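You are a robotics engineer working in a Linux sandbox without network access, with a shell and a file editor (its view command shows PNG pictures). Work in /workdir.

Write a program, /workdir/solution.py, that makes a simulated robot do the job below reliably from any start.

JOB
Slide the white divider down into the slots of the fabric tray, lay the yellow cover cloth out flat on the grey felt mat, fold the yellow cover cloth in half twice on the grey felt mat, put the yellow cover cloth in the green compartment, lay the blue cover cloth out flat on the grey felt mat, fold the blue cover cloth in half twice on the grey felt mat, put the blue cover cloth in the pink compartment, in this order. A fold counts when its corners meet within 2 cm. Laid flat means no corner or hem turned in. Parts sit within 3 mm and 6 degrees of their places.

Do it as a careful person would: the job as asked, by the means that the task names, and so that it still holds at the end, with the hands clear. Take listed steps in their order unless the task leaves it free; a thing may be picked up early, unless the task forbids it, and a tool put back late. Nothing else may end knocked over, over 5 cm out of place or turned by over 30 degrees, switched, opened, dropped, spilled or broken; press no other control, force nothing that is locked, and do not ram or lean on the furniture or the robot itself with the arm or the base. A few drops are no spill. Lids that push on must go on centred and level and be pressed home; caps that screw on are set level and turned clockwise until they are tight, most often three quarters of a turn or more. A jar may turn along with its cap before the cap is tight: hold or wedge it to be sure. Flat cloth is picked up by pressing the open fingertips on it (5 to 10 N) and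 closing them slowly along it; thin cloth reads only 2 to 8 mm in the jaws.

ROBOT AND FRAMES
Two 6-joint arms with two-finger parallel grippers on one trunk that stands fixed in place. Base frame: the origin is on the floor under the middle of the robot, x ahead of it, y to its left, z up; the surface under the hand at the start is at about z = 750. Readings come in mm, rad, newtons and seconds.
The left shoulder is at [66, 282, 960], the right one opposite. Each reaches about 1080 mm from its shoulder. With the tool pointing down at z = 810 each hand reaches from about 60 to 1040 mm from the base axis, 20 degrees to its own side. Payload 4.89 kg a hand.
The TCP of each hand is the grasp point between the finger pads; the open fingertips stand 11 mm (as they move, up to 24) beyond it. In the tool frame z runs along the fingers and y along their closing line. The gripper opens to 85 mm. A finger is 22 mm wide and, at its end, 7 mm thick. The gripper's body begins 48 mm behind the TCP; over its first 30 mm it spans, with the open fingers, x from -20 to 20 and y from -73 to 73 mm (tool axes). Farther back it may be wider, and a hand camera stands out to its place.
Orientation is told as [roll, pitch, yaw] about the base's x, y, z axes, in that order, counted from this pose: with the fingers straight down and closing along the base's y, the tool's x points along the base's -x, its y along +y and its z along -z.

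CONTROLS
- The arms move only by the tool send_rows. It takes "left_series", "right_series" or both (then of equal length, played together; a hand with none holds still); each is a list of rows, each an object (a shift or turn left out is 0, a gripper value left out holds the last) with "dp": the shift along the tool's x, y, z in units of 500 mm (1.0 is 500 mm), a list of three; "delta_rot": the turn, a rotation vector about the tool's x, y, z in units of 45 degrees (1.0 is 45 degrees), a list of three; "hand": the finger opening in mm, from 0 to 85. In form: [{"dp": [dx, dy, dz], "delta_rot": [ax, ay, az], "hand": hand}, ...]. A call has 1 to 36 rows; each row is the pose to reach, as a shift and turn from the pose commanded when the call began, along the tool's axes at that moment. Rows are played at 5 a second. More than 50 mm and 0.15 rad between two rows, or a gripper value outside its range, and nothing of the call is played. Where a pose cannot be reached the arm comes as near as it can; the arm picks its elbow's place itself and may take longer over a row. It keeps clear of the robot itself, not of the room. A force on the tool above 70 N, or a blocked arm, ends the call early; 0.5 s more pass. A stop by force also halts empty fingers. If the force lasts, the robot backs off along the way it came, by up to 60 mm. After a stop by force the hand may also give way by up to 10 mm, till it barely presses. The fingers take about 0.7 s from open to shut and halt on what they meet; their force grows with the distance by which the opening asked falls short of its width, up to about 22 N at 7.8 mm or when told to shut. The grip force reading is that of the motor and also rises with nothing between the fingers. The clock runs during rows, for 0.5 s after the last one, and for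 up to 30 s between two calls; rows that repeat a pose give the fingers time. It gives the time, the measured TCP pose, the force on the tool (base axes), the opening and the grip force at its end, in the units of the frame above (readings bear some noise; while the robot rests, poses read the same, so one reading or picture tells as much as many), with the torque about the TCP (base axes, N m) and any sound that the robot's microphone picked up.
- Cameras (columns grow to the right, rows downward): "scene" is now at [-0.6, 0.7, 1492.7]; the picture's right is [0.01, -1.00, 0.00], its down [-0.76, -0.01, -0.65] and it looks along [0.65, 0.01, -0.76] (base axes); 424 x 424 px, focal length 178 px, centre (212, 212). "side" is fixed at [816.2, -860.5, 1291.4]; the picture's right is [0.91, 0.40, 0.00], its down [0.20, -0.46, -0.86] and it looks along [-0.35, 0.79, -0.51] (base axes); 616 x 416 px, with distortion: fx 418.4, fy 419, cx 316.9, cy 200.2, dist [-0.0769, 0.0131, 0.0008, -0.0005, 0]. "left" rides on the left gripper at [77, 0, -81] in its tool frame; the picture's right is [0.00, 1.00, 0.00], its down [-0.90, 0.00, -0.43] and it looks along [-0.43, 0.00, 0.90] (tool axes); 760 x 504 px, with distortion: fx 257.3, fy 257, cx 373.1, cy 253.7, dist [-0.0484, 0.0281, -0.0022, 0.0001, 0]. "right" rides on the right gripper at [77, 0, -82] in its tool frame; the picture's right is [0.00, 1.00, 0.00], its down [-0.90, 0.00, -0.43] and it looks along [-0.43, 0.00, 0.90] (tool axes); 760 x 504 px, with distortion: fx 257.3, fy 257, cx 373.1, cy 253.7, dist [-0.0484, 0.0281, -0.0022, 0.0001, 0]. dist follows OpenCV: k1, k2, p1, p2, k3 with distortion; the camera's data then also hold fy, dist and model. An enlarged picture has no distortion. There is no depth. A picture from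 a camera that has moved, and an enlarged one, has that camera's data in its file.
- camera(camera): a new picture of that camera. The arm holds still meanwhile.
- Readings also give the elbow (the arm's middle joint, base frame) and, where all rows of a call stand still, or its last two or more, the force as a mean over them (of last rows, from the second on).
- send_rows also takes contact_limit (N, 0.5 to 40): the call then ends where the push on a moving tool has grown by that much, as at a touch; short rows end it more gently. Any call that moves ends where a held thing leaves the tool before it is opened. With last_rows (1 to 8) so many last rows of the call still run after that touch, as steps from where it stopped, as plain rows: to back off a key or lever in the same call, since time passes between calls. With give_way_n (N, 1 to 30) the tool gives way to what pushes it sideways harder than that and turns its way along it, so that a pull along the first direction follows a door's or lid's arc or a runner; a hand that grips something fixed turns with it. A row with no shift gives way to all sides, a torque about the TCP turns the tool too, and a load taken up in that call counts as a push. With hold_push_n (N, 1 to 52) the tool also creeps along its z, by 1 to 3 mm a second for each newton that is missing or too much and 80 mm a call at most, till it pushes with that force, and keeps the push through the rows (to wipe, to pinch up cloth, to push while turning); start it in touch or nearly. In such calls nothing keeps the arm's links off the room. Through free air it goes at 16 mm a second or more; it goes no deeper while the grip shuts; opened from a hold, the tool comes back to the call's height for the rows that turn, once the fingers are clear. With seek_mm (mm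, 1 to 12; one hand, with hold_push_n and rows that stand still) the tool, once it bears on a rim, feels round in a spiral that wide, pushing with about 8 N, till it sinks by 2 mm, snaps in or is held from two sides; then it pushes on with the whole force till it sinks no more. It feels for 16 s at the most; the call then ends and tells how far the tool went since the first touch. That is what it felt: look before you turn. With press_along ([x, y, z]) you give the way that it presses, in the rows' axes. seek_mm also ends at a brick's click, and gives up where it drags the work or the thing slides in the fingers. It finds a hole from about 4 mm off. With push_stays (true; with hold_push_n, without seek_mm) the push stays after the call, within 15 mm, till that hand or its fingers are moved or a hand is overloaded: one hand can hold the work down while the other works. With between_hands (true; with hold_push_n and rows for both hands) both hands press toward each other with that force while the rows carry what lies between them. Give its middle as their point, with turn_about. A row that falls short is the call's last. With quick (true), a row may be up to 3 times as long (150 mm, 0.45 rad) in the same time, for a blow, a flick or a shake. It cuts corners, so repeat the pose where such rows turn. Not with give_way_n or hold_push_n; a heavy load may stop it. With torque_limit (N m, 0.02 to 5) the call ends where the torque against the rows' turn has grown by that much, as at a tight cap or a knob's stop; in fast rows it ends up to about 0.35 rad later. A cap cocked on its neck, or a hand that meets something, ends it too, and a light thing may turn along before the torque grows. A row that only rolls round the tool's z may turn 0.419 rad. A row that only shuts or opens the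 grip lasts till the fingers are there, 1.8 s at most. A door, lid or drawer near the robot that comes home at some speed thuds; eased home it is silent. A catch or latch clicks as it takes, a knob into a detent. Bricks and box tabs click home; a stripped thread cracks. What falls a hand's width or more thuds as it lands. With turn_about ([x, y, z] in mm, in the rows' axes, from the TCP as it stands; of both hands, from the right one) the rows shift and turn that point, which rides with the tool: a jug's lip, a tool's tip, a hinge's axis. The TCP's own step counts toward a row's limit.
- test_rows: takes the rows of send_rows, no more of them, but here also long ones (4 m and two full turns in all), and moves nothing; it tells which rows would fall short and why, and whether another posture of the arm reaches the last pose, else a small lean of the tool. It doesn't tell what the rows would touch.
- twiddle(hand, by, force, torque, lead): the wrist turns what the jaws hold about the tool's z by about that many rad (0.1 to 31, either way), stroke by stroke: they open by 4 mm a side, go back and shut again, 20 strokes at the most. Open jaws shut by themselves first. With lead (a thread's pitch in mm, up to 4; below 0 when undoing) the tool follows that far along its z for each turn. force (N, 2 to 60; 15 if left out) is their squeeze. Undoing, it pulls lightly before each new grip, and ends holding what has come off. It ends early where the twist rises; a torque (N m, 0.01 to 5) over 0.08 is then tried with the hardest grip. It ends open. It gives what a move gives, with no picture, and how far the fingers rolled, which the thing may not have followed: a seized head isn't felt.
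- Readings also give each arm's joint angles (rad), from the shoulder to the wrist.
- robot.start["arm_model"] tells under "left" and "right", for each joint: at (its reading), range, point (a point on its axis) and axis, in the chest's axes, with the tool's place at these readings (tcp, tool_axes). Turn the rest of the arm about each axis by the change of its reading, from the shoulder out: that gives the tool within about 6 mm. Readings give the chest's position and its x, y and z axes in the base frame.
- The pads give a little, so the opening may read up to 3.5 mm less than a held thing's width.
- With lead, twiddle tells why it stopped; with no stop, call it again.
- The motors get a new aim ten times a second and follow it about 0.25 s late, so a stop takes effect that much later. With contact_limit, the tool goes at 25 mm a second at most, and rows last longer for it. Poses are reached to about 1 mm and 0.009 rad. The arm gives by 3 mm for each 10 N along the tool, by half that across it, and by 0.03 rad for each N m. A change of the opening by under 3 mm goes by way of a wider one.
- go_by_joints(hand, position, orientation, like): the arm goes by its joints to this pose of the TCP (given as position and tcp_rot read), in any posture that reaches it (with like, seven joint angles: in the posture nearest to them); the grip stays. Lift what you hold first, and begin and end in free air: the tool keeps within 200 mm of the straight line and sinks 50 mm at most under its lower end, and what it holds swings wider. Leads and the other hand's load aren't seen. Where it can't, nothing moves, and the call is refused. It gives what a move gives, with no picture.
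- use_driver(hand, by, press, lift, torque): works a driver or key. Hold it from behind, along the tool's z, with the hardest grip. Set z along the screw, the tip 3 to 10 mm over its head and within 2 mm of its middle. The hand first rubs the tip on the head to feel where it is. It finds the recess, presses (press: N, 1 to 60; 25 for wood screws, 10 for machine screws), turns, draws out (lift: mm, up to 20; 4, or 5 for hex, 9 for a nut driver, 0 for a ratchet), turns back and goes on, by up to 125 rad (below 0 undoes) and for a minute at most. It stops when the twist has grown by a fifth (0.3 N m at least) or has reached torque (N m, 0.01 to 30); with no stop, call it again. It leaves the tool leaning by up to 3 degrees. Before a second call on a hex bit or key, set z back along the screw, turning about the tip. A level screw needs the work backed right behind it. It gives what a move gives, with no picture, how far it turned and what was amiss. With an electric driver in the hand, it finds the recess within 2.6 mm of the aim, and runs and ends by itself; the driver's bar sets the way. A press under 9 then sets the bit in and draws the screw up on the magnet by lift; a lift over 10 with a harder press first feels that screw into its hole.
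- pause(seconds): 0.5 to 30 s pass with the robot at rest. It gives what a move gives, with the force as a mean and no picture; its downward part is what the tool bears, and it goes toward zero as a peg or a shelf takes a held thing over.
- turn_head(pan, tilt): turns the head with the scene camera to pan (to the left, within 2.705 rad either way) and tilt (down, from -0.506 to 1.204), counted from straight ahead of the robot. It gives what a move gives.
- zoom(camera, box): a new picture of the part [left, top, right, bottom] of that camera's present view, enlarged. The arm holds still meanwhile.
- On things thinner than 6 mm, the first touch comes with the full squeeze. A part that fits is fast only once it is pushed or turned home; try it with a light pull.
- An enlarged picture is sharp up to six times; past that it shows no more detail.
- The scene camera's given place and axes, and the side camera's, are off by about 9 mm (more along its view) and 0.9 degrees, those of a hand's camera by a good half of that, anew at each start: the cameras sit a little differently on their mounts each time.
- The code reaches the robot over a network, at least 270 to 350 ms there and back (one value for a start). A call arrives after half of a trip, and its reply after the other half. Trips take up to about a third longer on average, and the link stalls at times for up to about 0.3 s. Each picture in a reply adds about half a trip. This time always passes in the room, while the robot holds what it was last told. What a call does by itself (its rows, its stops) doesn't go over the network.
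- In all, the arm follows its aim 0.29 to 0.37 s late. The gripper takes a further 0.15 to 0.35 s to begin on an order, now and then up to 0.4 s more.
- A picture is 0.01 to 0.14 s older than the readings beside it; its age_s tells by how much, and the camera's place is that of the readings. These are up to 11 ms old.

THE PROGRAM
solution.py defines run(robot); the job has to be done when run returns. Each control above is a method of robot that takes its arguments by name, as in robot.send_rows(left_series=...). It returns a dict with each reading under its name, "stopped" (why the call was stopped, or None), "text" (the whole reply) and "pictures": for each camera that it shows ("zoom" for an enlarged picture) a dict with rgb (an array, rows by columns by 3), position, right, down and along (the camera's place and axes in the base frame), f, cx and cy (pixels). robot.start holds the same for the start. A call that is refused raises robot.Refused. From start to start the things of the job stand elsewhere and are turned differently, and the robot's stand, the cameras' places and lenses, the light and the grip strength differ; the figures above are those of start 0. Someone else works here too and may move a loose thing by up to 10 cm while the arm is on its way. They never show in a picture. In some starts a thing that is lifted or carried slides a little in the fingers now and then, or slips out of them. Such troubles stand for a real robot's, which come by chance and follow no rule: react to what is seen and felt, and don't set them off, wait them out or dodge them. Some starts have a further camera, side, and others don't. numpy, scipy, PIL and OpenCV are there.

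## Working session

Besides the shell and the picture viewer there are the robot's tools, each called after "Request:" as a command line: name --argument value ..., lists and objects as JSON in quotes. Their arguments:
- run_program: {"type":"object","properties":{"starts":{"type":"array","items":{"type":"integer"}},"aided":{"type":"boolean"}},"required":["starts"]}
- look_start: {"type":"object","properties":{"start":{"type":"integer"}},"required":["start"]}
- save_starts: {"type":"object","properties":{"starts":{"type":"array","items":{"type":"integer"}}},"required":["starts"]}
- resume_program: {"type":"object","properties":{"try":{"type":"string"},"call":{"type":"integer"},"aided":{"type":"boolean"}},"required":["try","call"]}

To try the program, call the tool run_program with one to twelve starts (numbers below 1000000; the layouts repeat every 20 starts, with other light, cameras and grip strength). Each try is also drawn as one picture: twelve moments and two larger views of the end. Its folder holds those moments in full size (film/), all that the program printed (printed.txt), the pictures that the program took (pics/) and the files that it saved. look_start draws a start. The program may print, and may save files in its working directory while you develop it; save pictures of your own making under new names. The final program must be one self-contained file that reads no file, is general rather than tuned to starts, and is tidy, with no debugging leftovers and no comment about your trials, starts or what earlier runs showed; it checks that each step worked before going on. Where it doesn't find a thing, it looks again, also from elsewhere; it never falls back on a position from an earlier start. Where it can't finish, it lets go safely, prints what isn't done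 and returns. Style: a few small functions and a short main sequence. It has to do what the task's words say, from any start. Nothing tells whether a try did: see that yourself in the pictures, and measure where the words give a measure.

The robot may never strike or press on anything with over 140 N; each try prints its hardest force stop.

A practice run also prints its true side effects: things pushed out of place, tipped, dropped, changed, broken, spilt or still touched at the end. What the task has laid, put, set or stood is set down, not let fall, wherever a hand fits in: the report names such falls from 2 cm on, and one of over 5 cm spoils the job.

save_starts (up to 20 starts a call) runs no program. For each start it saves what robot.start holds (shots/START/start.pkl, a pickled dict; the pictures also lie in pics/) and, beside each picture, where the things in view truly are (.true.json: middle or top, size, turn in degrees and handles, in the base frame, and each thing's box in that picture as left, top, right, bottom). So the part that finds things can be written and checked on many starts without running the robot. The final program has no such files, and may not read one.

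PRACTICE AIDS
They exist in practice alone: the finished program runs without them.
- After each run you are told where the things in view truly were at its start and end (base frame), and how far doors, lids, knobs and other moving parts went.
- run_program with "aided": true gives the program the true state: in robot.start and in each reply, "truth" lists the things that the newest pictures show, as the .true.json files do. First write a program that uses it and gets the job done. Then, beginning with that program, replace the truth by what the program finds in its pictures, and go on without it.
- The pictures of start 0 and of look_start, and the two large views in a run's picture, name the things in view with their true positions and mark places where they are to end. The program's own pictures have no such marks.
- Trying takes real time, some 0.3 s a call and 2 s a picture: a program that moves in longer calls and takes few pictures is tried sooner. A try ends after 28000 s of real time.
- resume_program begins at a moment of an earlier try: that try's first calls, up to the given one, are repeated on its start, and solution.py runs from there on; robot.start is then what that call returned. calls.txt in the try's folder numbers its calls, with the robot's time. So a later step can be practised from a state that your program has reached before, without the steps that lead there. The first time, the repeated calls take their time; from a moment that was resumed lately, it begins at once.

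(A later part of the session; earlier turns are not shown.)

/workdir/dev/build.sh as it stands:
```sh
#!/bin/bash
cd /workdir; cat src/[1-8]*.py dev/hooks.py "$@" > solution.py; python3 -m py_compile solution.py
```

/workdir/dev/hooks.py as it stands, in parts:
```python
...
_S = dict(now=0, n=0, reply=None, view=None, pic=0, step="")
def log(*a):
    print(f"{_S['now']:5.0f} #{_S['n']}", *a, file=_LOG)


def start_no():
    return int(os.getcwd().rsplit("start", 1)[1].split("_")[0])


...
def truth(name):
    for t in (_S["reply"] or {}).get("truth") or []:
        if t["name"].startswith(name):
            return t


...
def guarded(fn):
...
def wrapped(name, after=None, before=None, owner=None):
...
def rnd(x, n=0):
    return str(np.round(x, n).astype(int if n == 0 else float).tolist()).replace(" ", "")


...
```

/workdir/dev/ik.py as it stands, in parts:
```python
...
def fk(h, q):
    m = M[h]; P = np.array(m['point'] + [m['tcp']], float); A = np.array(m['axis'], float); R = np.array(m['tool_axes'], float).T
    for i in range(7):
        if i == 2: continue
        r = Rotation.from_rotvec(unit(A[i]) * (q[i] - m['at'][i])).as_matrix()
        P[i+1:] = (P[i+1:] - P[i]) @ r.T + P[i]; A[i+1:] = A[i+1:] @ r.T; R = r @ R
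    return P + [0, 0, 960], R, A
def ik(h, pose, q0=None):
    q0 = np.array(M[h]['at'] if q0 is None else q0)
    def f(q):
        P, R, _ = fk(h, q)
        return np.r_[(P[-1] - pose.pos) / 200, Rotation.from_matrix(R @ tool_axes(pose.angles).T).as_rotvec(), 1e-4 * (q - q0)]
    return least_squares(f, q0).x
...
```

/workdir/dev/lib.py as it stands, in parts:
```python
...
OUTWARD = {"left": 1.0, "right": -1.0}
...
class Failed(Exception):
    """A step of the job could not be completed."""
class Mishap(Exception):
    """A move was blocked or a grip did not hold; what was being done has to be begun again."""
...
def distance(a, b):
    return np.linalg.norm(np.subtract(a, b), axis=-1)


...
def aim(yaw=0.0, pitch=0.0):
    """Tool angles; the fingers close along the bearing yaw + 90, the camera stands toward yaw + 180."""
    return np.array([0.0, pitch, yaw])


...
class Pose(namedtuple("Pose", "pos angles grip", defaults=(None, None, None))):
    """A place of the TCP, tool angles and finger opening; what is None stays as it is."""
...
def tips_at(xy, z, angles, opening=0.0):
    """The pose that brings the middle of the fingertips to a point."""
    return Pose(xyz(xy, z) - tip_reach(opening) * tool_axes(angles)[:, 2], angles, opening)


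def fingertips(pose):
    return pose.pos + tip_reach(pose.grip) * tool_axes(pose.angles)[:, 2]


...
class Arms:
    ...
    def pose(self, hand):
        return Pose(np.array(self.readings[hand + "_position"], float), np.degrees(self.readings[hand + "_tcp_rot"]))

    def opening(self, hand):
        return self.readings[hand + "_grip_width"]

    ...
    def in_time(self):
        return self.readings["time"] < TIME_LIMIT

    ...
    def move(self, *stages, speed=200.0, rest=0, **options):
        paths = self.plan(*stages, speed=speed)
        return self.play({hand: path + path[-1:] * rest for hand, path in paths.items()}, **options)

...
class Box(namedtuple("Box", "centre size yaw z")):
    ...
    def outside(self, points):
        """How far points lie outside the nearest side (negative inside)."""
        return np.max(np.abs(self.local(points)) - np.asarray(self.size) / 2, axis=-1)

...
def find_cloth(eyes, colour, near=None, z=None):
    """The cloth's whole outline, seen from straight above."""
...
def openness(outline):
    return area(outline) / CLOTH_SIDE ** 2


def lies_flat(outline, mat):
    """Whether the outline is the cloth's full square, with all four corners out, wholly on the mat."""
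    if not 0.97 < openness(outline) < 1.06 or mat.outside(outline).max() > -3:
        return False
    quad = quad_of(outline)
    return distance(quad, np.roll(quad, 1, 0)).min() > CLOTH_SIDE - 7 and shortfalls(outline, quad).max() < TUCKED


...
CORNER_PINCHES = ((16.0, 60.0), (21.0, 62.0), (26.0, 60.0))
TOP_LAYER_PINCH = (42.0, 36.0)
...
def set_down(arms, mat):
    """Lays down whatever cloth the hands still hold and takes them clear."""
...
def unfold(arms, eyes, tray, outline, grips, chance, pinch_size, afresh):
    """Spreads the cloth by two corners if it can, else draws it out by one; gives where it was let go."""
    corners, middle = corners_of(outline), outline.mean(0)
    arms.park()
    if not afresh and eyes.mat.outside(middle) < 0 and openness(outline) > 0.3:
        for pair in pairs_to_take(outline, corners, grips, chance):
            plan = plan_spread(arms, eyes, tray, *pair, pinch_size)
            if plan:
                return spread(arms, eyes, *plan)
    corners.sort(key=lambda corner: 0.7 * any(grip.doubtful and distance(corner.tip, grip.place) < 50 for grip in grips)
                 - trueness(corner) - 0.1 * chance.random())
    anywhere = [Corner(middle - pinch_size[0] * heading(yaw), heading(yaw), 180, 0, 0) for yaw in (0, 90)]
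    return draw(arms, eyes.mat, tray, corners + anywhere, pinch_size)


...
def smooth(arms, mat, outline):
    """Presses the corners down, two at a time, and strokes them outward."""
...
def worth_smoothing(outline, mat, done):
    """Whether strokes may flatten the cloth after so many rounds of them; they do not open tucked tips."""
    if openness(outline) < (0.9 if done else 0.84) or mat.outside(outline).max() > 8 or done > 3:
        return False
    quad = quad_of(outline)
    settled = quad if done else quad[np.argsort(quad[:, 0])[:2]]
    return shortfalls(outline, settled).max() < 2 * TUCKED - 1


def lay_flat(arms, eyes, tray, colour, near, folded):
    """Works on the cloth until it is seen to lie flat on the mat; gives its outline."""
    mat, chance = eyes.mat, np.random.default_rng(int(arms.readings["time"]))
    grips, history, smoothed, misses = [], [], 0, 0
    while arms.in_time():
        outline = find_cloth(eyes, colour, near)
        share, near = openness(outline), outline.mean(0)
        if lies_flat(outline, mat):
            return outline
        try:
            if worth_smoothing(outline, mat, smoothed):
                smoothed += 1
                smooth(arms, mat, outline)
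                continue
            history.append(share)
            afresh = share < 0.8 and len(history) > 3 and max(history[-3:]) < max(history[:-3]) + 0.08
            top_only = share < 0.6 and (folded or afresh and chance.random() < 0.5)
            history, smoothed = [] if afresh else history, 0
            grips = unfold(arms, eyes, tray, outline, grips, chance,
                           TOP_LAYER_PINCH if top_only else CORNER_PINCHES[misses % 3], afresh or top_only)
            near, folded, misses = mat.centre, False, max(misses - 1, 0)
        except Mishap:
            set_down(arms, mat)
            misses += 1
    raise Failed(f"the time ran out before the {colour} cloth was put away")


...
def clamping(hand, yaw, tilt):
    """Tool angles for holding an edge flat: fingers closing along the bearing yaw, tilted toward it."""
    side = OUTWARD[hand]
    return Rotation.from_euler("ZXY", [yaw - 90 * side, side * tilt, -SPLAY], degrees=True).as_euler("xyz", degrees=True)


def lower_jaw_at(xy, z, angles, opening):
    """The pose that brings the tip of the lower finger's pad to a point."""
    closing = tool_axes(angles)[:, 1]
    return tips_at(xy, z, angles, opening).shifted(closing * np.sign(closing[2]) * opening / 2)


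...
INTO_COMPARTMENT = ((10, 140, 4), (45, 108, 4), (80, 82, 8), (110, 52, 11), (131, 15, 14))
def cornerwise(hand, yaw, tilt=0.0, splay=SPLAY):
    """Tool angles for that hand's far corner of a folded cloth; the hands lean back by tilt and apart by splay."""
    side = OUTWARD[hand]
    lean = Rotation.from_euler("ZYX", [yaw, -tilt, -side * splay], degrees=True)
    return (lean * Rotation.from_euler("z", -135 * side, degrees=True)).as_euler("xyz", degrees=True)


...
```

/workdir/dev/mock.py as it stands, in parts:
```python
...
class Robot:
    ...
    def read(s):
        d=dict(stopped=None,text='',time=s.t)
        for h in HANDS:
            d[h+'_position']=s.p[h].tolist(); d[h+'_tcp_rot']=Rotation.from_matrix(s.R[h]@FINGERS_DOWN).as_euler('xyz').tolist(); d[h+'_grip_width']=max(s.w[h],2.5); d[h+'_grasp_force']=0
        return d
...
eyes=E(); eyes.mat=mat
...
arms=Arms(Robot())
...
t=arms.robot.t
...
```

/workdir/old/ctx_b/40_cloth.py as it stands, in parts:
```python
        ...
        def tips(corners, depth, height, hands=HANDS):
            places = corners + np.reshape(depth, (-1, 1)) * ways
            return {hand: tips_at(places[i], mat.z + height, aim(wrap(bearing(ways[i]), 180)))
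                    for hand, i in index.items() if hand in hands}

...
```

View /workdir/dev/m.png

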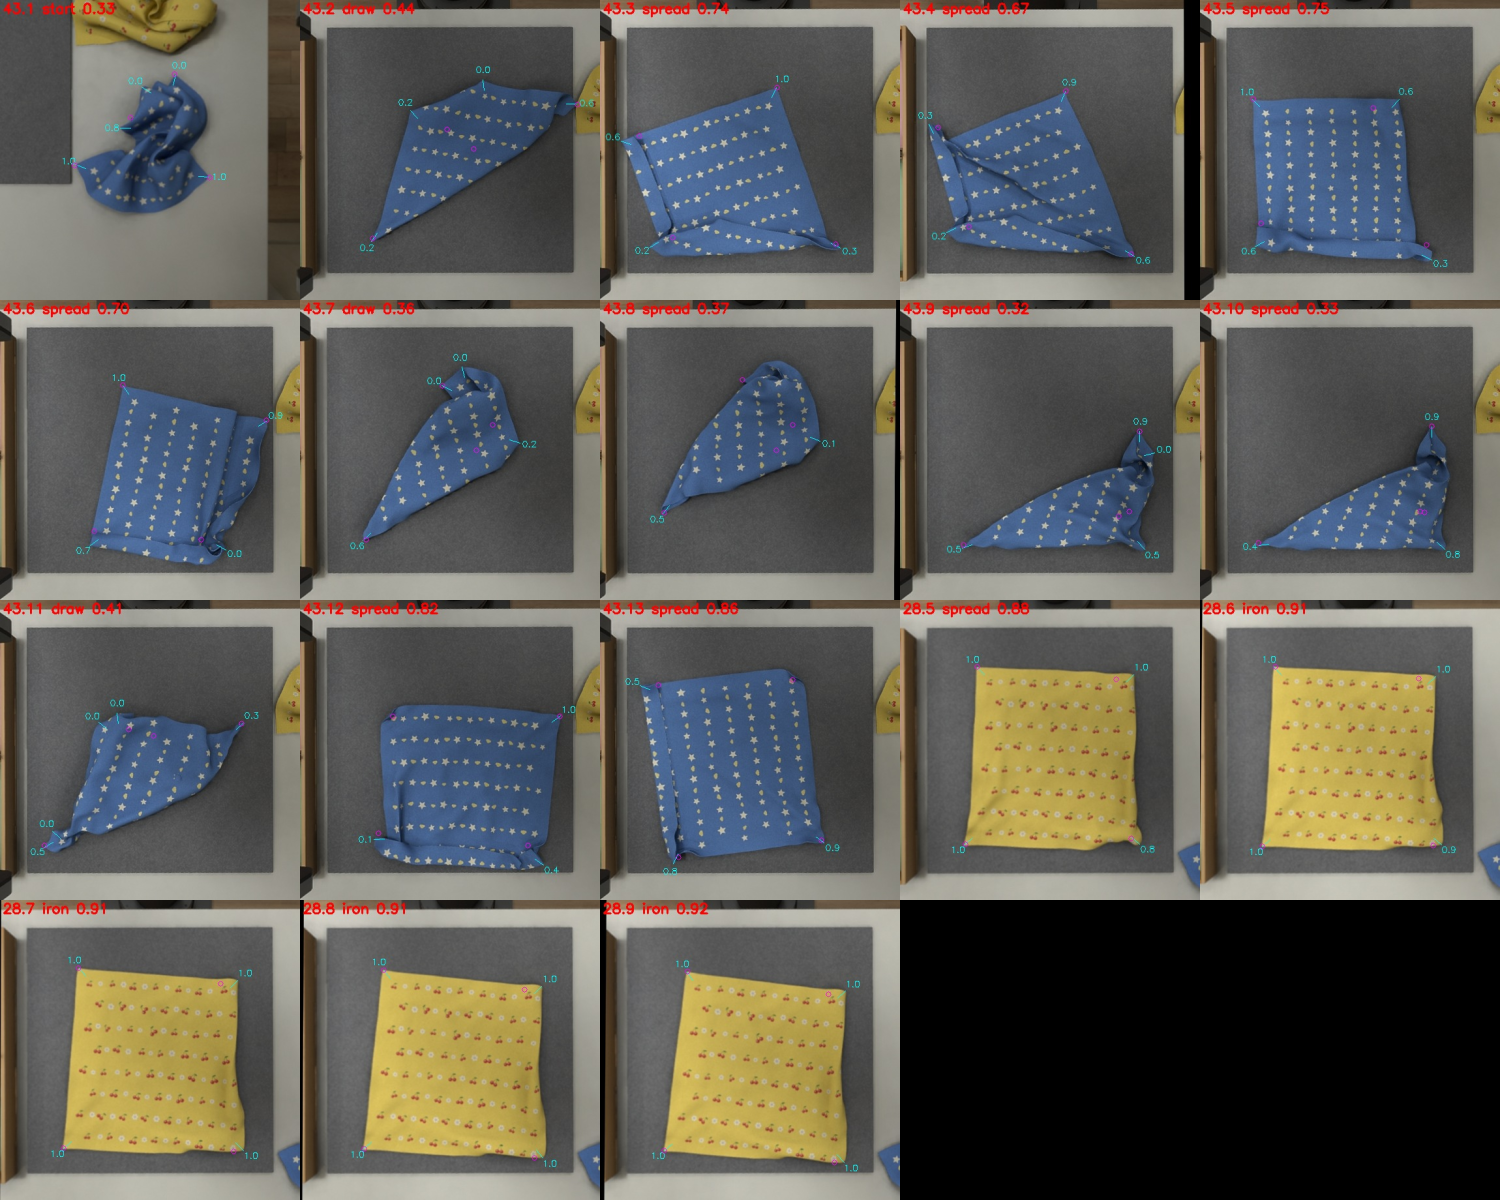

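```bash
cd /workdir && python3 - <<'EOF'
p='src/40_cloth.py'; s=open(p).read()
s=s.replace('''    """Whether strokes may flatten the cloth after so many rounds of them; they do not open tucked tips."""
    if openness(outline) < (0.9 if done else 0.84) or mat.outside(outline).max() > 8 or done > 3:''','''    """Whether strokes may flatten the cloth after so many rounds of them; they do not open what is tucked under."""
    if openness(outline) < (0.95 if done else 0.84) or mat.outside(outline).max() > 8 or done > 3:''')
a=s.index('def lay_flat')
s=s[:a]+'''def stalled(history):
    """Whether the last turns have not opened the cloth further; the more open it is, the more turns it gets."""
    turns = 1 if history[-1] < 0.45 else 3 if history[-1] < 0.6 else 4
    return history[-1] < 0.8 and len(history) > turns and max(history[-turns:]) < max(history[:-turns]) + 0.08


def lay_flat(arms, eyes, tray, colour, near, folded):
    """Works on the cloth until it is seen to lie flat on the mat; gives its outline."""
    mat, chance = eyes.mat, np.random.default_rng(int(arms.readings["time"]))
    grips, history, smoothed, misses = [], [], 0, 0
    while arms.in_time():
        outline = find_cloth(eyes, colour, near)
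        share, near = openness(outline), outline.mean(0)
        if smoothed and lies_flat(outline, mat):
            return outline
        try:
            if worth_smoothing(outline, mat, smoothed):
                smoothed += 1
                smooth(arms, mat, outline)
                continue
            afresh, smoothed = stalled(history + [share]) or mat.outside(near) > 0, 0
            top_only = share < 0.6 and (folded or afresh and bool(history) and chance.random() < 0.5)
            grips = unfold(arms, eyes, tray, outline, grips, chance,
                           TOP_LAYER_PINCH if top_only else CORNER_PINCHES[misses % 3], afresh or top_only)
            history = [] if afresh else history + [share]
            near, folded, misses = mat.centre, False, max(misses - 1, 0)
        except Mishap:
            set_down(arms, mat)
            misses += 1
    raise Failed(f"the time ran out before the {colour} cloth was put away")
'''
s=s.replace('if not afresh and eyes.mat.outside(middle) < 0 and openness(outline) > 0.3:','if not afresh and openness(outline) > 0.3:')
open(p,'w').write(s)
EOF
cat > dev/b2.py <<'EOF'

LIMIT = 640
if start_no() % 2:
    CLOTHS = dict(reversed(CLOTHS.items()))
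if start_no() == 36:
    def _drop(r, arms, eyes, hand, tray):
        if not _S.get("dropped"):
            _S["dropped"] = True
            arms.move({hand: Pose(np.array([780.0 if arms.pose(hand).pos[0] < 630 else 490.0, -490, 835]), np.array([25.0, 0, 15]))})
            arms.move({hand: Pose(grip=30)}, rest=3); arms.move({hand: Pose(grip=0)}, rest=3)
            raise Mishap("forced drop")
    wrapped("take_from_stand", _drop)


def _probe(tag):
    def f(r, arms, *a, **k):
        arms.robot.camera(camera="scene"); t = truth(_S["colour"])
        tip = fingertips(arms.pose("left")._replace(grip=0))
        if t:
            tc = np.array(t["own_corners"]); tc = tc[np.argsort(tc[:, 2])]
            log("PROBE", tag, rnd(tip - [0, 0, 750]), rnd(tc - tip), "w", arms.opening("left"), arms.opening("right"))
    return f


wrapped("clamp", _probe("clamp"))
wrapped("unclamp", before=lambda arms, *a: _probe("landed")(None, arms))
wrapped("take_corners", _probe("corners"))
wrapped("let_go", before=lambda arms, *a, **k: k.get("back") == 0 and _probe("laid")(None, arms), owner=Arms)


def _enough(r, *a):
    if _S["now"] > 330:
        raise Failed("dev: one cloth is enough")


wrapped("put_away", _enough)
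run = guarded(run)
EOF
cat src/*.py > dev/lib.py; python3 dev/mock.py 2>&1 | tail -8; dev/build.sh dev/b2.py; cd dev; python3 - <<'EOF'
from ik import *
def q3(h, p):
    q = ik(h, tips_at((600,0),800,aim(-90*OUTWARD[h]))); q = ik(h,p,q); P,R,A = fk(h,q)
    return float(round(q[3],2)), round(distance(P[-1],p.pos))
for h,y in (('left',42),('left',25),('right',-72),('right',-85)):
    print(h,y,[q3(h,lower_jaw_at((660+o,y),766+u,clamping(h,0,t),40)) for o,u,t in ((0,2,-50),(26,3,-46),(40,40,-34))])
print([q3('left',tips_at((636+r,-260),757+z,cornerwise('left',0,t))) for r,z,t in ((10,175,4),*INTO_COMPARTMENT)], q3('left',tips_at((767,-260),852,cornerwise('left',0,14))))
EOF
```

```text
60
spread 28.800000000000182
26.800000000000182
53.100000000000364
93.20000000000073
ok
left 42 [(0.64, 0), (0.58, 0), (0.82, 0)]
left 25 [(0.59, 0), (0.52, 0), (0.78, 0)]
right -72 [(0.72, 0), (0.66, 0), (0.88, 0)]
right -85 [(0.75, 0), (0.69, 0), (0.91, 0)]
[(0.69, 0), (0.75, 0), (0.63, 0), (0.57, 0), (0.5, 0), (0.46, 0)] (0.37, 0)
```

```bash
cd /workdir; wc -l solution.py src/*.py; cat dev/b2.py; python3 -c "import py_compile; py_compile.compile('solution.py')" && echo ok
```

```text
  1667 solution.py
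   286 src/10_base.py
   252 src/20_vision.py
   251 src/30_divider.py
   366 src/40_cloth.py
   244 src/50_fold.py
    31 src/60_main.py
  3097 total

LIMIT = 640
if start_no() % 2:
    CLOTHS = dict(reversed(CLOTHS.items()))
if start_no() == 36:
    def _drop(r, arms, eyes, hand, tray):
        if not _S.get("dropped"):
            _S["dropped"] = True
            arms.move({hand: Pose(np.array([780.0 if arms.pose(hand).pos[0] < 630 else 490.0, -490, 835]), np.array([25.0, 0, 15]))})
            arms.move({hand: Pose(grip=30)}, rest=3); arms.move({hand: Pose(grip=0)}, rest=3)
            raise Mishap("forced drop")
    wrapped("take_from_stand", _drop)


def _probe(tag):
    def f(r, arms, *a, **k):
        arms.robot.camera(camera="scene"); t = truth(_S["colour"])
        tip = fingertips(arms.pose("left")._replace(grip=0))
        if t:
            tc = np.array(t["own_corners"]); tc = tc[np.argsort(tc[:, 2])]
            log("PROBE", tag, rnd(tip - [0, 0, 750]), rnd(tc - tip), "w", arms.opening("left"), arms.opening("right"))
    return f


wrapped("clamp", _probe("clamp"))
wrapped("unclamp", before=lambda arms, *a: _probe("landed")(None, arms))
wrapped("take_corners", _probe("corners"))
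wrapped("let_go", before=lambda arms, *a, **k: k.get("back") == 0 and _probe("laid")(None, arms), owner=Arms)


def _enough(r, *a):
    if _S["now"] > 330:
        raise Failed("dev: one cloth is enough")


wrapped("put_away", _enough)
run = guarded(run)
ok
```

Request:
run_program --starts '[33,36,40,42,45,46,47,48,49,50,51,52]' --aided true

```text
start 33: the program ran to its end; ended at 679 s after 251 calls; force stops 0; side effects: none; picture: runs/125_start33/film.png
truly, at the start (base frame, mm): white divider middle [580.0, -469.0, 779.0], turned 2.0 degrees; yellow cover cloth middle [556.0, 307.0, 767.0], its own corners [[517.0, 301.0, 752.0], [540.0, 397.0, 751.0], [505.0, 247.0, 774.0], [600.0, 181.0, 751.0]], 27% lying open; grey felt mat top [625.0, -15.0, 754.0], turned -90.0 degrees; green compartment top [723.0, -315.0, 757.0], turned -90.0 degrees; blue cover cloth middle [750.0, 308.0, 766.0], its own corners [[645.0, 335.0, 751.0], [712.0, 268.0, 751.0], [785.0, 182.0, 751.0], [804.0, 389.0, 751.0]], 35% lying open; pink compartment top [544.0, -315.0, 757.0], turned -90.0 degrees; fabric tray middle [633.0, -315.0, 770.0], turned -90.0 degrees; slotted stand middle [580.0, -469.0, 760.0], turned -88.0 degrees; light switch rocker middle [1036.0, 200.0, 1143.0], turned to 7.0 degrees (shut -7.0, open 7.0)
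truly, at the end (base frame, mm): white divider middle [633.0, -316.0, 780.0], turned -90.0 degrees; yellow cover cloth middle [556.0, 307.0, 767.0], its own corners [[517.0, 301.0, 752.0], [540.0, 397.0, 751.0], [505.0, 246.0, 773.0], [600.0, 181.0, 751.0]], 27% lying open; grey felt mat top [625.0, -15.0, 754.0], turned -90.0 degrees; green compartment top [723.0, -315.0, 757.0], turned -90.0 degrees; blue cover cloth middle [670.0, -10.0, 758.0], its own corners [[800.0, -134.0, 789.0], [547.0, -140.0, 755.0], [532.0, 132.0, 755.0], [796.0, 99.0, 763.0]], 90% lying open; pink compartment top [544.0, -315.0, 757.0], turned -90.0 degrees; fabric tray middle [633.0, -315.0, 770.0], turned -90.0 degrees; slotted stand middle [580.0, -469.0, 760.0], turned -88.0 degrees
truly, parts that move: light switch rocker turns from -7 (shut) to 7 (open) degrees: 7 at the start, 7 to 7 on the way, 7 at the end
Stopped: dev time limit. Not done: blue cloth in the pink compartment; yellow cloth in the green compartment.

start 36: the program ran to its end; ended at 617 s after 230 calls; force stops 0; side effects: none; picture: runs/125_start36/film.png
truly, at the start (base frame, mm): white divider middle [559.0, -482.0, 779.0], turned 4.0 degrees; yellow cover cloth middle [556.0, 307.0, 767.0], its own corners [[517.0, 301.0, 752.0], [540.0, 397.0, 751.0], [505.0, 247.0, 774.0], [600.0, 181.0, 751.0]], 27% lying open; grey felt mat top [625.0, -15.0, 754.0], turned -90.0 degrees; green compartment top [723.0, -315.0, 757.0], turned -90.0 degrees; blue cover cloth middle [750.0, 308.0, 766.0], its own corners [[645.0, 335.0, 751.0], [712.0, 268.0, 751.0], [785.0, 182.0, 751.0], [804.0, 389.0, 751.0]], 35% lying open; pink compartment top [544.0, -315.0, 757.0], turned -90.0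 degrees; fabric tray middle [633.0, -315.0, 770.0], turned -90.0 degrees; light switch rocker middle [1036.0, 200.0, 1143.0], turned to 7.0 degrees (shut -7.0, open 7.0); slotted stand middle [559.0, -482.0, 760.0], turned -86.0 degrees
truly, at the end (base frame, mm): white divider middle [633.0, -315.0, 780.0], turned -90.0 degrees; yellow cover cloth middle [719.0, -312.0, 764.0], its own corners [[772.0, -243.0, 760.0], [778.0, -240.0, 767.0], [691.0, -294.0, 760.0], [775.0, -251.0, 781.0]], 26% lying open; grey felt mat top [625.0, -15.0, 754.0], turned -90.0 degrees; green compartment top [723.0, -315.0, 757.0], turned -90.0 degrees; blue cover cloth middle [750.0, 308.0, 766.0], its own corners [[645.0, 335.0, 751.0], [712.0, 268.0, 751.0], [785.0, 182.0, 751.0], [804.0, 389.0, 751.0]], 35% lying open; pink compartment top [544.0, -315.0, 757.0], turned -90.0 degrees; fabric tray middle [633.0, -315.0, 770.0], turned -90.0 degrees; slotted stand middle [559.0, -482.0, 760.0], turned -86.0 degrees
truly, parts that move: light switch rocker turns from -7 (shut) to 7 (open) degrees: 7 at the start, 7 to 7 on the way, 7 at the end
Stopped: dev: one cloth is enough. Not done: yellow cloth in the green compartment; blue cloth in the pink compartment.

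start 40: the program ran to its end; ended at 491 s after 182 calls; force stops 0; side effects: none; picture: runs/125_start40/film.png
truly, at the start (base frame, mm): white divider middle [593.0, -469.0, 779.0], turned 9.0 degrees; yellow cover cloth middle [556.0, 307.0, 767.0], its own corners [[517.0, 301.0, 752.0], [540.0, 397.0, 751.0], [505.0, 247.0, 774.0], [600.0, 181.0, 751.0]], 27% lying open; grey felt mat top [625.0, -15.0, 754.0], turned -90.0 degrees; green compartment top [723.0, -315.0, 757.0], turned -90.0 degrees; blue cover cloth middle [750.0, 308.0, 766.0], its own corners [[645.0, 335.0, 751.0], [712.0, 268.0, 751.0], [785.0, 182.0, 751.0], [804.0, 389.0, 751.0]], 35% lying open; pink compartment top [544.0, -315.0, 757.0], turned -90.0 degrees; fabric tray middle [633.0, -315.0, 770.0], turned -90.0 degrees; slotted stand middle [593.0, -469.0, 760.0], turned -81.0 degrees
truly, at the end (base frame, mm): white divider middle [633.0, -316.0, 780.0], turned -90.0 degrees; yellow cover cloth middle [716.0, -313.0, 764.0], its own corners [[784.0, -255.0, 767.0], [780.0, -248.0, 767.0], [775.0, -253.0, 769.0], [779.0, -255.0, 776.0]], 25% lying open; grey felt mat top [625.0, -15.0, 754.0], turned -90.0 degrees; green compartment top [723.0, -315.0, 757.0], turned -90.0 degrees; blue cover cloth middle [750.0, 308.0, 766.0], its own corners [[645.0, 335.0, 751.0], [712.0, 268.0, 751.0], [785.0, 182.0, 751.0], [804.0, 389.0, 751.0]], 35% lying open; pink compartment top [544.0, -315.0, 757.0], turned -90.0 degrees; fabric tray middle [633.0, -315.0, 770.0], turned -90.0 degrees; slotted stand middle [593.0, -469.0, 760.0], turned -81.0 degrees
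truly, parts that move: light switch rocker turns from -7 (shut) to 7 (open) degrees: 7 at the start, 7 to 7 on the way, 7 at the end
Stopped: dev: one cloth is enough. Not done: yellow cloth in the green compartment; blue cloth in the pink compartment.

start 42: the program ran to its end; ended at 645 s after 235 calls; force stops 0; side effects: none; picture: runs/125_start42/film.png
truly, at the start (base frame, mm): white divider middle [615.0, -475.0, 779.0], turned -13.0 degrees; yellow cover cloth middle [556.0, 307.0, 767.0], its own corners [[517.0, 301.0, 752.0], [540.0, 397.0, 751.0], [505.0, 247.0, 774.0], [600.0, 181.0, 751.0]], 27% lying open; grey felt mat top [625.0, -15.0, 754.0], turned -90.0 degrees; green compartment top [723.0, -315.0, 757.0], turned -90.0 degrees; blue cover cloth middle [750.0, 308.0, 766.0], its own corners [[645.0, 335.0, 751.0], [712.0, 268.0, 751.0], [785.0, 182.0, 751.0], [804.0, 389.0, 751.0]], 35% lying open; pink compartment top [544.0, -315.0, 757.0], turned -90.0 degrees; fabric tray middle [633.0, -315.0, 770.0], turned -90.0 degrees; slotted stand middle [615.0, -475.0, 760.0], turned -103.0 degrees
truly, at the end (base frame, mm): white divider middle [634.0, -316.0, 780.0], turned -90.0 degrees; yellow cover cloth middle [708.0, -306.0, 764.0], its own corners [[782.0, -246.0, 762.0], [780.0, -245.0, 759.0], [769.0, -243.0, 766.0], [665.0, -326.0, 766.0]], 25% lying open; grey felt mat top [625.0, -15.0, 754.0], turned -90.0 degrees; green compartment top [723.0, -315.0, 757.0], turned -90.0 degrees; blue cover cloth middle [750.0, 308.0, 766.0], its own corners [[645.0, 335.0, 751.0], [712.0, 268.0, 751.0], [785.0, 182.0, 751.0], [804.0, 389.0, 751.0]], 35% lying open; pink compartment top [544.0, -315.0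, 757.0], turned -90.0 degrees; fabric tray middle [633.0, -315.0, 770.0], turned -90.0 degrees; slotted stand middle [615.0, -475.0, 760.0], turned -103.0 degrees
truly, parts that move: light switch rocker turns from -7 (shut) to 7 (open) degrees: 7 at the start, 7 to 7 on the way, 7 at the end
Stopped: dev: one cloth is enough. Not done: yellow cloth in the green compartment; blue cloth in the pink compartment.

start 45: the program ran to its end; ended at 579 s after 222 calls; force stops 0; side effects: none; picture: runs/125_start45/film.png
truly, at the start (base frame, mm): white divider middle [593.0, -465.0, 779.0], turned -12.0 degrees; yellow cover cloth middle [556.0, 307.0, 767.0], its own corners [[517.0, 301.0, 752.0], [540.0, 397.0, 751.0], [505.0, 247.0, 774.0], [600.0, 181.0, 751.0]], 27% lying open; grey felt mat top [625.0, -15.0, 754.0], turned -90.0 degrees; green compartment top [723.0, -315.0, 757.0], turned -90.0 degrees; blue cover cloth middle [750.0, 308.0, 766.0], its own corners [[645.0, 335.0, 751.0], [712.0, 268.0, 751.0], [785.0, 182.0, 751.0], [804.0, 389.0, 751.0]], 35% lying open; pink compartment top [544.0, -315.0, 757.0], turned -90.0 degrees; fabric tray middle [633.0, -315.0, 770.0], turned -90.0 degrees; slotted stand middle [593.0, -465.0, 760.0], turned -102.0 degrees; light switch rocker middle [1036.0, 200.0, 1143.0], turned to 7.0 degrees (shut -7.0, open 7.0)
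truly, at the end (base frame, mm): white divider middle [631.0, -316.0, 780.0], turned -90.0 degrees; yellow cover cloth middle [556.0, 306.0, 767.0], its own corners [[517.0, 301.0, 752.0], [540.0, 397.0, 751.0], [505.0, 246.0, 772.0], [603.0, 182.0, 751.0]], 27% lying open; grey felt mat top [625.0, -15.0, 754.0], turned -90.0 degrees; green compartment top [721.0, -315.0, 757.0], turned -90.0 degrees; blue cover cloth middle [535.0, -310.0, 767.0], its own corners [[602.0, -257.0, 758.0], [593.0, -262.0, 771.0], [595.0, -245.0, 784.0], [594.0, -256.0, 758.0]], 23% lying open; pink compartment top [542.0, -315.0, 757.0], turned -90.0 degrees; fabric tray middle [631.0, -315.0, 770.0], turned -90.0 degrees; slotted stand middle [593.0, -465.0, 760.0], turned -102.0 degrees
truly, parts that move: light switch rocker turns from -7 (shut) to 7 (open) degrees: 7 at the start, 7 to 7 on the way, 7 at the end; door lever turns from 0 (shut) to 40 (open) degrees: -0 at the start, -0 to -0 on the way, -0 at the end
Stopped: dev: one cloth is enough. Not done: blue cloth in the pink compartment; yellow cloth in the green compartment.

start 46: the program ran to its end; ended at 527 s after 194 calls; force stops 0; side effects: none; picture: runs/125_start46/film.png
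truly, at the start (base frame, mm): white divider middle [673.0, -464.0, 779.0], turned 16.0 degrees; yellow cover cloth middle [556.0, 307.0, 767.0], its own corners [[517.0, 301.0, 752.0], [540.0, 397.0, 751.0], [505.0, 247.0, 774.0], [600.0, 181.0, 751.0]], 27% lying open; grey felt mat top [625.0, -15.0, 754.0], turned -90.0 degrees; green compartment top [723.0, -315.0, 757.0], turned -90.0 degrees; blue cover cloth middle [750.0, 308.0, 766.0], its own corners [[645.0, 335.0, 751.0], [712.0, 268.0, 751.0], [785.0, 182.0, 751.0], [804.0, 389.0, 751.0]], 35% lying open; pink compartment top [544.0, -315.0, 757.0], turned -90.0 degrees; fabric tray middle [633.0, -315.0, 770.0], turned -90.0 degrees; slotted stand middle [673.0, -464.0, 760.0], turned -74.0 degrees
truly, at the end (base frame, mm): white divider middle [633.0, -315.0, 780.0], turned -90.0 degrees; yellow cover cloth middle [718.0, -313.0, 762.0], its own corners [[781.0, -247.0, 759.0], [783.0, -246.0, 761.0], [783.0, -248.0, 766.0], [780.0, -249.0, 772.0]], 26% lying open; grey felt mat top [625.0, -15.0, 754.0], turned -90.0 degrees; green compartment top [723.0, -315.0, 757.0], turned -90.0 degrees; blue cover cloth middle [750.0, 308.0, 766.0], its own corners [[645.0, 335.0, 751.0], [712.0, 268.0, 751.0], [785.0, 182.0, 751.0], [804.0, 389.0, 751.0]], 35% lying open; pink compartment top [544.0, -315.0, 757.0], turned -90.0 degrees; fabric tray middle [633.0, -315.0, 770.0], turned -90.0 degrees; slotted stand middle [673.0, -463.0, 760.0], turned -74.0 degrees
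truly, parts that move: light switch rocker turns from -7 (shut) to 7 (open) degrees: 7 at the start, 7 to 7 on the way, 7 at the end
Stopped: dev: one cloth is enough. Not done: yellow cloth in the green compartment; blue cloth in the pink compartment.

start 47: the program ran to its end; ended at 661 s after 232 calls; force stops 0; side effects: none; picture: runs/125_start47/film.png
truly, at the start (base frame, mm): white divider middle [620.0, -488.0, 779.0], turned 6.0 degrees; yellow cover cloth middle [556.0, 307.0, 767.0], its own corners [[517.0, 301.0, 752.0], [540.0, 397.0, 751.0], [505.0, 247.0, 774.0], [600.0, 181.0, 751.0]], 27% lying open; grey felt mat top [625.0, -15.0, 754.0], turned -90.0 degrees; green compartment top [723.0, -315.0, 757.0], turned -90.0 degrees; blue cover cloth middle [750.0, 308.0, 766.0], its own corners [[645.0, 335.0, 751.0], [712.0, 268.0, 751.0], [785.0, 182.0, 751.0], [804.0, 389.0, 751.0]], 35% lying open; pink compartment top [544.0, -315.0, 757.0], turned -90.0 degrees; fabric tray middle [633.0, -315.0, 770.0], turned -90.0 degrees; slotted stand middle [620.0, -488.0, 760.0], turned -84.0 degrees; light switch rocker middle [1036.0, 200.0, 1143.0], turned to 7.0 degrees (shut -7.0, open 7.0)
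truly, at the end (base frame, mm): white divider middle [633.0, -315.0, 780.0], turned -90.0 degrees; yellow cover cloth middle [556.0, 307.0, 767.0], its own corners [[517.0, 301.0, 752.0], [540.0, 397.0, 751.0], [505.0, 246.0, 773.0], [600.0, 181.0, 751.0]], 27% lying open; grey felt mat top [625.0, -15.0, 754.0], turned -90.0 degrees; green compartment top [723.0, -315.0, 757.0], turned -90.0 degrees; blue cover cloth middle [670.0, -20.0, 757.0], its own corners [[536.0, -158.0, 755.0], [542.0, 118.0, 761.0], [753.0, 115.0, 766.0], [749.0, -150.0, 772.0]], 86% lying open; pink compartment top [544.0, -315.0, 757.0], turned -90.0 degrees; fabric tray middle [633.0, -315.0, 770.0], turned -90.0 degrees; slotted stand middle [620.0, -488.0, 760.0], turned -84.0 degrees
truly, parts that move: light switch rocker turns from -7 (shut) to 7 (open) degrees: 7 at the start, 7 to 7 on the way, 7 at the end; door lever turns from 0 (shut) to 40 (open) degrees: -0 at the start, -0 to -0 on the way, -0 at the end
Stopped: dev time limit. Not done: blue cloth in the pink compartment; yellow cloth in the green compartment.

start 48: the program ran to its end; ended at 56 s after 23 calls; force stops 0; side effects: none; picture: runs/125_start48/film.png
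truly, at the start (base frame, mm): white divider middle [727.0, -492.0, 779.0], turned -39.0 degrees; yellow cover cloth middle [556.0, 307.0, 767.0], its own corners [[517.0, 301.0, 752.0], [540.0, 397.0, 751.0], [505.0, 247.0, 774.0], [600.0, 181.0, 751.0]], 27% lying open; grey felt mat top [625.0, -15.0, 754.0], turned -90.0 degrees; green compartment top [723.0, -315.0, 757.0], turned -90.0 degrees; blue cover cloth middle [750.0, 308.0, 766.0], its own corners [[645.0, 335.0, 751.0], [712.0, 268.0, 751.0], [785.0, 182.0, 751.0], [804.0, 389.0, 751.0]], 35% lying open; pink compartment top [544.0, -315.0, 757.0], turned -90.0 degrees; fabric tray middle [633.0, -315.0, 770.0], turned -90.0 degrees; light switch rocker middle [1036.0, 200.0, 1143.0], turned to 7.0 degrees (shut -7.0, open 7.0)
truly, at the end (base frame, mm): white divider middle [727.0, -492.0, 779.0], turned -39.0 degrees; yellow cover cloth middle [556.0, 307.0, 767.0], its own corners [[517.0, 301.0, 752.0], [540.0, 397.0, 751.0], [505.0, 247.0, 774.0], [600.0, 181.0, 751.0]], 27% lying open; grey felt mat top [625.0, -15.0, 754.0], turned -90.0 degrees; green compartment top [723.0, -315.0, 757.0], turned -90.0 degrees; blue cover cloth middle [750.0, 308.0, 766.0], its own corners [[645.0, 335.0, 751.0], [712.0, 268.0, 751.0], [785.0, 182.0, 751.0], [804.0, 389.0, 751.0]], 35% lying open; pink compartment top [544.0, -315.0, 757.0], turned -90.0 degrees; fabric tray middle [633.0, -315.0, 770.0], turned -90.0 degrees; slotted stand middle [727.0, -492.0, 760.0], turned -129.0 degrees
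truly, parts that move: light switch rocker turns from -7 (shut) to 7 (open) degrees: 7 at the start, 7 to 7 on the way, 7 at the end; door lever turns from 0 (shut) to 40 (open) degrees: -0 at the start, -0 to -0 on the way, -0 at the end
Stopped: the grey mat was not found. Not done: divider in the tray; yellow cloth in the green compartment; blue cloth in the pink compartment.

start 49: the program ran to its end; ended at 661 s after 248 calls; force stops 0; side effects: none; picture: runs/125_start49/film.png
truly, at the start (base frame, mm): white divider middle [547.0, -490.0, 779.0], turned 24.0 degrees; yellow cover cloth middle [556.0, 307.0, 767.0], its own corners [[517.0, 301.0, 752.0], [540.0, 397.0, 751.0], [505.0, 247.0, 774.0], [600.0, 181.0, 751.0]], 27% lying open; grey felt mat top [625.0, -15.0, 754.0], turned -90.0 degrees; green compartment top [723.0, -315.0, 757.0], turned -90.0 degrees; blue cover cloth middle [750.0, 308.0, 766.0], its own corners [[645.0, 335.0, 751.0], [712.0, 268.0, 751.0], [785.0, 182.0, 751.0], [804.0, 389.0, 751.0]], 35% lying open; pink compartment top [544.0, -315.0, 757.0], turned -90.0 degrees; fabric tray middle [633.0, -315.0, 770.0], turned -90.0 degrees; slotted stand middle [547.0, -490.0, 760.0], turned -66.0 degrees
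truly, at the end (base frame, mm): white divider middle [634.0, -316.0, 780.0], turned -90.0 degrees; yellow cover cloth middle [556.0, 307.0, 767.0], its own corners [[517.0, 301.0, 752.0], [540.0, 397.0, 751.0], [505.0, 246.0, 773.0], [600.0, 181.0, 751.0]], 27% lying open; grey felt mat top [625.0, -15.0, 754.0], turned -90.0 degrees; green compartment top [723.0, -315.0, 757.0], turned -90.0 degrees; blue cover cloth middle [670.0, -8.0, 756.0], its own corners [[531.0, -141.0, 758.0], [546.0, 124.0, 755.0], [748.0, 116.0, 781.0], [757.0, -147.0, 767.0]], 89% lying open; pink compartment top [544.0, -315.0, 757.0], turned -90.0 degrees; fabric tray middle [634.0, -315.0, 770.0], turned -90.0 degrees; slotted stand middle [547.0, -490.0, 760.0], turned -66.0 degrees
truly, parts that move: light switch rocker turns from -7 (shut) to 7 (open) degrees: 7 at the start, 7 to 7 on the way, 7 at the end; door lever turns from 0 (shut) to 40 (open) degrees: -0 at the start, -0 to -0 on the way, -0 at the end
Stopped: dev time limit. Not done: blue cloth in the pink compartment; yellow cloth in the green compartment.

start 50: the program ran to its end; ended at 652 s after 242 calls; force stops 0; side effects: none; picture: runs/125_start50/film.png
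truly, at the start (base frame, mm): white divider middle [629.0, -497.0, 779.0], turned 21.0 degrees; yellow cover cloth middle [556.0, 307.0, 767.0], its own corners [[517.0, 301.0, 752.0], [540.0, 397.0, 751.0], [505.0, 247.0, 774.0], [600.0, 181.0, 751.0]], 27% lying open; grey felt mat top [625.0, -15.0, 754.0], turned -90.0 degrees; green compartment top [723.0, -315.0, 757.0], turned -90.0 degrees; blue cover cloth middle [750.0, 308.0, 766.0], its own corners [[645.0, 335.0, 751.0], [712.0, 268.0, 751.0], [785.0, 182.0, 751.0], [804.0, 389.0, 751.0]], 35% lying open; pink compartment top [544.0, -315.0, 757.0], turned -90.0 degrees; fabric tray middle [633.0, -315.0, 770.0], turned -90.0 degrees; slotted stand middle [629.0, -497.0, 760.0], turned -69.0 degrees; light switch rocker middle [1036.0, 200.0, 1143.0], turned to 7.0 degrees (shut -7.0, open 7.0)
truly, at the end (base frame, mm): white divider middle [632.0, -314.0, 780.0], turned -90.0 degrees; yellow cover cloth middle [648.0, -3.0, 756.0], its own corners [[505.0, -135.0, 759.0], [524.0, 143.0, 755.0], [740.0, 112.0, 792.0], [744.0, -143.0, 778.0]], 90% lying open; grey felt mat top [625.0, -15.0, 754.0], turned -90.0 degrees; green compartment top [722.0, -315.0, 757.0], turned -90.0 degrees; blue cover cloth middle [750.0, 308.0, 766.0], its own corners [[645.0, 335.0, 751.0], [712.0, 268.0, 751.0], [785.0, 182.0, 751.0], [804.0, 389.0, 751.0]], 35% lying open; pink compartment top [543.0, -315.0, 757.0], turned -90.0 degrees; fabric tray middle [633.0, -315.0, 770.0], turned -90.0 degrees; slotted stand middle [629.0, -497.0, 760.0], turned -69.0 degrees
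truly, parts that move: light switch rocker turns from -7 (shut) to 7 (open) degrees: 7 at the start, 7 to 7 on the way, 7 at the end
Stopped: dev time limit. Not done: yellow cloth in the green compartment; blue cloth in the pink compartment.

start 51: the program ran to its end; ended at 497 s after 185 calls; force stops 0; side effects: none; picture: runs/125_start51/film.png
truly, at the start (base frame, mm): white divider middle [610.0, -517.0, 779.0], turned 8.0 degrees; yellow cover cloth middle [556.0, 307.0, 767.0], its own corners [[517.0, 301.0, 752.0], [540.0, 397.0, 751.0], [505.0, 247.0, 774.0], [600.0, 181.0, 751.0]], 27% lying open; grey felt mat top [625.0, -15.0, 754.0], turned -90.0 degrees; green compartment top [723.0, -315.0, 757.0], turned -90.0 degrees; blue cover cloth middle [750.0, 308.0, 766.0], its own corners [[645.0, 335.0, 751.0], [712.0, 268.0, 751.0], [785.0, 182.0, 751.0], [804.0, 389.0, 751.0]], 35% lying open; pink compartment top [544.0, -315.0, 757.0], turned -90.0 degrees; fabric tray middle [633.0, -315.0, 770.0], turned -90.0 degrees; slotted stand middle [610.0, -517.0, 760.0], turned -82.0 degrees; light switch rocker middle [1036.0, 200.0, 1143.0], turned to 7.0 degrees (shut -7.0, open 7.0)
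truly, at the end (base frame, mm): white divider middle [633.0, -315.0, 780.0], turned -90.0 degrees; yellow cover cloth middle [556.0, 307.0, 767.0], its own corners [[517.0, 301.0, 752.0], [540.0, 397.0, 751.0], [505.0, 246.0, 773.0], [600.0, 181.0, 751.0]], 27% lying open; grey felt mat top [625.0, -15.0, 754.0], turned -90.0 degrees; green compartment top [722.0, -315.0, 757.0], turned -90.0 degrees; blue cover cloth middle [536.0, -307.0, 763.0], its own corners [[609.0, -252.0, 763.0], [604.0, -255.0, 767.0], [606.0, -255.0, 772.0], [607.0, -249.0, 759.0]], 25% lying open; pink compartment top [543.0, -315.0, 757.0], turned -90.0 degrees; fabric tray middle [633.0, -315.0, 770.0], turned -90.0 degrees; slotted stand middle [610.0, -517.0, 760.0], turned -82.0 degrees
truly, parts that move: light switch rocker turns from -7 (shut) to 7 (open) degrees: 7 at the start, 7 to 7 on the way, 7 at the end; door lever turns from 0 (shut) to 40 (open) degrees: -0 at the start, -0 to -0 on the way, -0 at the end
Stopped: dev: one cloth is enough. Not done: blue cloth in the pink compartment; yellow cloth in the green compartment.

start 52: the program ran to its end; ended at 536 s after 211 calls; force stops 0; side effects: none; picture: runs/125_start52/film.png
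truly, at the start (base frame, mm): white divider middle [695.0, -488.0, 779.0], turned 18.0 degrees; yellow cover cloth middle [556.0, 307.0, 767.0], its own corners [[517.0, 301.0, 752.0], [540.0, 397.0, 751.0], [505.0, 247.0, 774.0], [600.0, 181.0, 751.0]], 27% lying open; grey felt mat top [625.0, -15.0, 754.0], turned -90.0 degrees; green compartment top [723.0, -315.0, 757.0], turned -90.0 degrees; blue cover cloth middle [750.0, 308.0, 766.0], its own corners [[645.0, 335.0, 751.0], [712.0, 268.0, 751.0], [785.0, 182.0, 751.0], [804.0, 389.0, 751.0]], 35% lying open; pink compartment top [544.0, -315.0, 757.0], turned -90.0 degrees; fabric tray middle [633.0, -315.0, 770.0], turned -90.0 degrees; slotted stand middle [695.0, -488.0, 760.0], turned -72.0 degrees; light switch rocker middle [1036.0, 200.0, 1143.0], turned to 7.0 degrees (shut -7.0, open 7.0)
truly, at the end (base frame, mm): white divider middle [633.0, -315.0, 780.0], turned -90.0 degrees; yellow cover cloth middle [716.0, -306.0, 764.0], its own corners [[781.0, -248.0, 777.0], [790.0, -254.0, 764.0], [788.0, -256.0, 759.0], [789.0, -258.0, 758.0]], 25% lying open; grey felt mat top [625.0, -15.0, 754.0], turned -90.0 degrees; green compartment top [722.0, -314.0, 757.0], turned -90.0 degrees; blue cover cloth middle [750.0, 308.0, 766.0], its own corners [[645.0, 335.0, 751.0], [712.0, 268.0, 751.0], [785.0, 182.0, 751.0], [804.0, 389.0, 751.0]], 35% lying open; pink compartment top [543.0, -314.0, 757.0], turned -90.0 degrees; fabric tray middle [633.0, -314.0, 770.0], turned -90.0 degrees; slotted stand middle [695.0, -488.0, 760.0], turned -72.0 degrees
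truly, parts that move: light switch rocker turns from -7 (shut) to 7 (open) degrees: 7 at the start, 7 to 7 on the way, 7 at the end
Stopped: dev: one cloth is enough. Not done: yellow cloth in the green compartment; blue cloth in the pink compartment.
```

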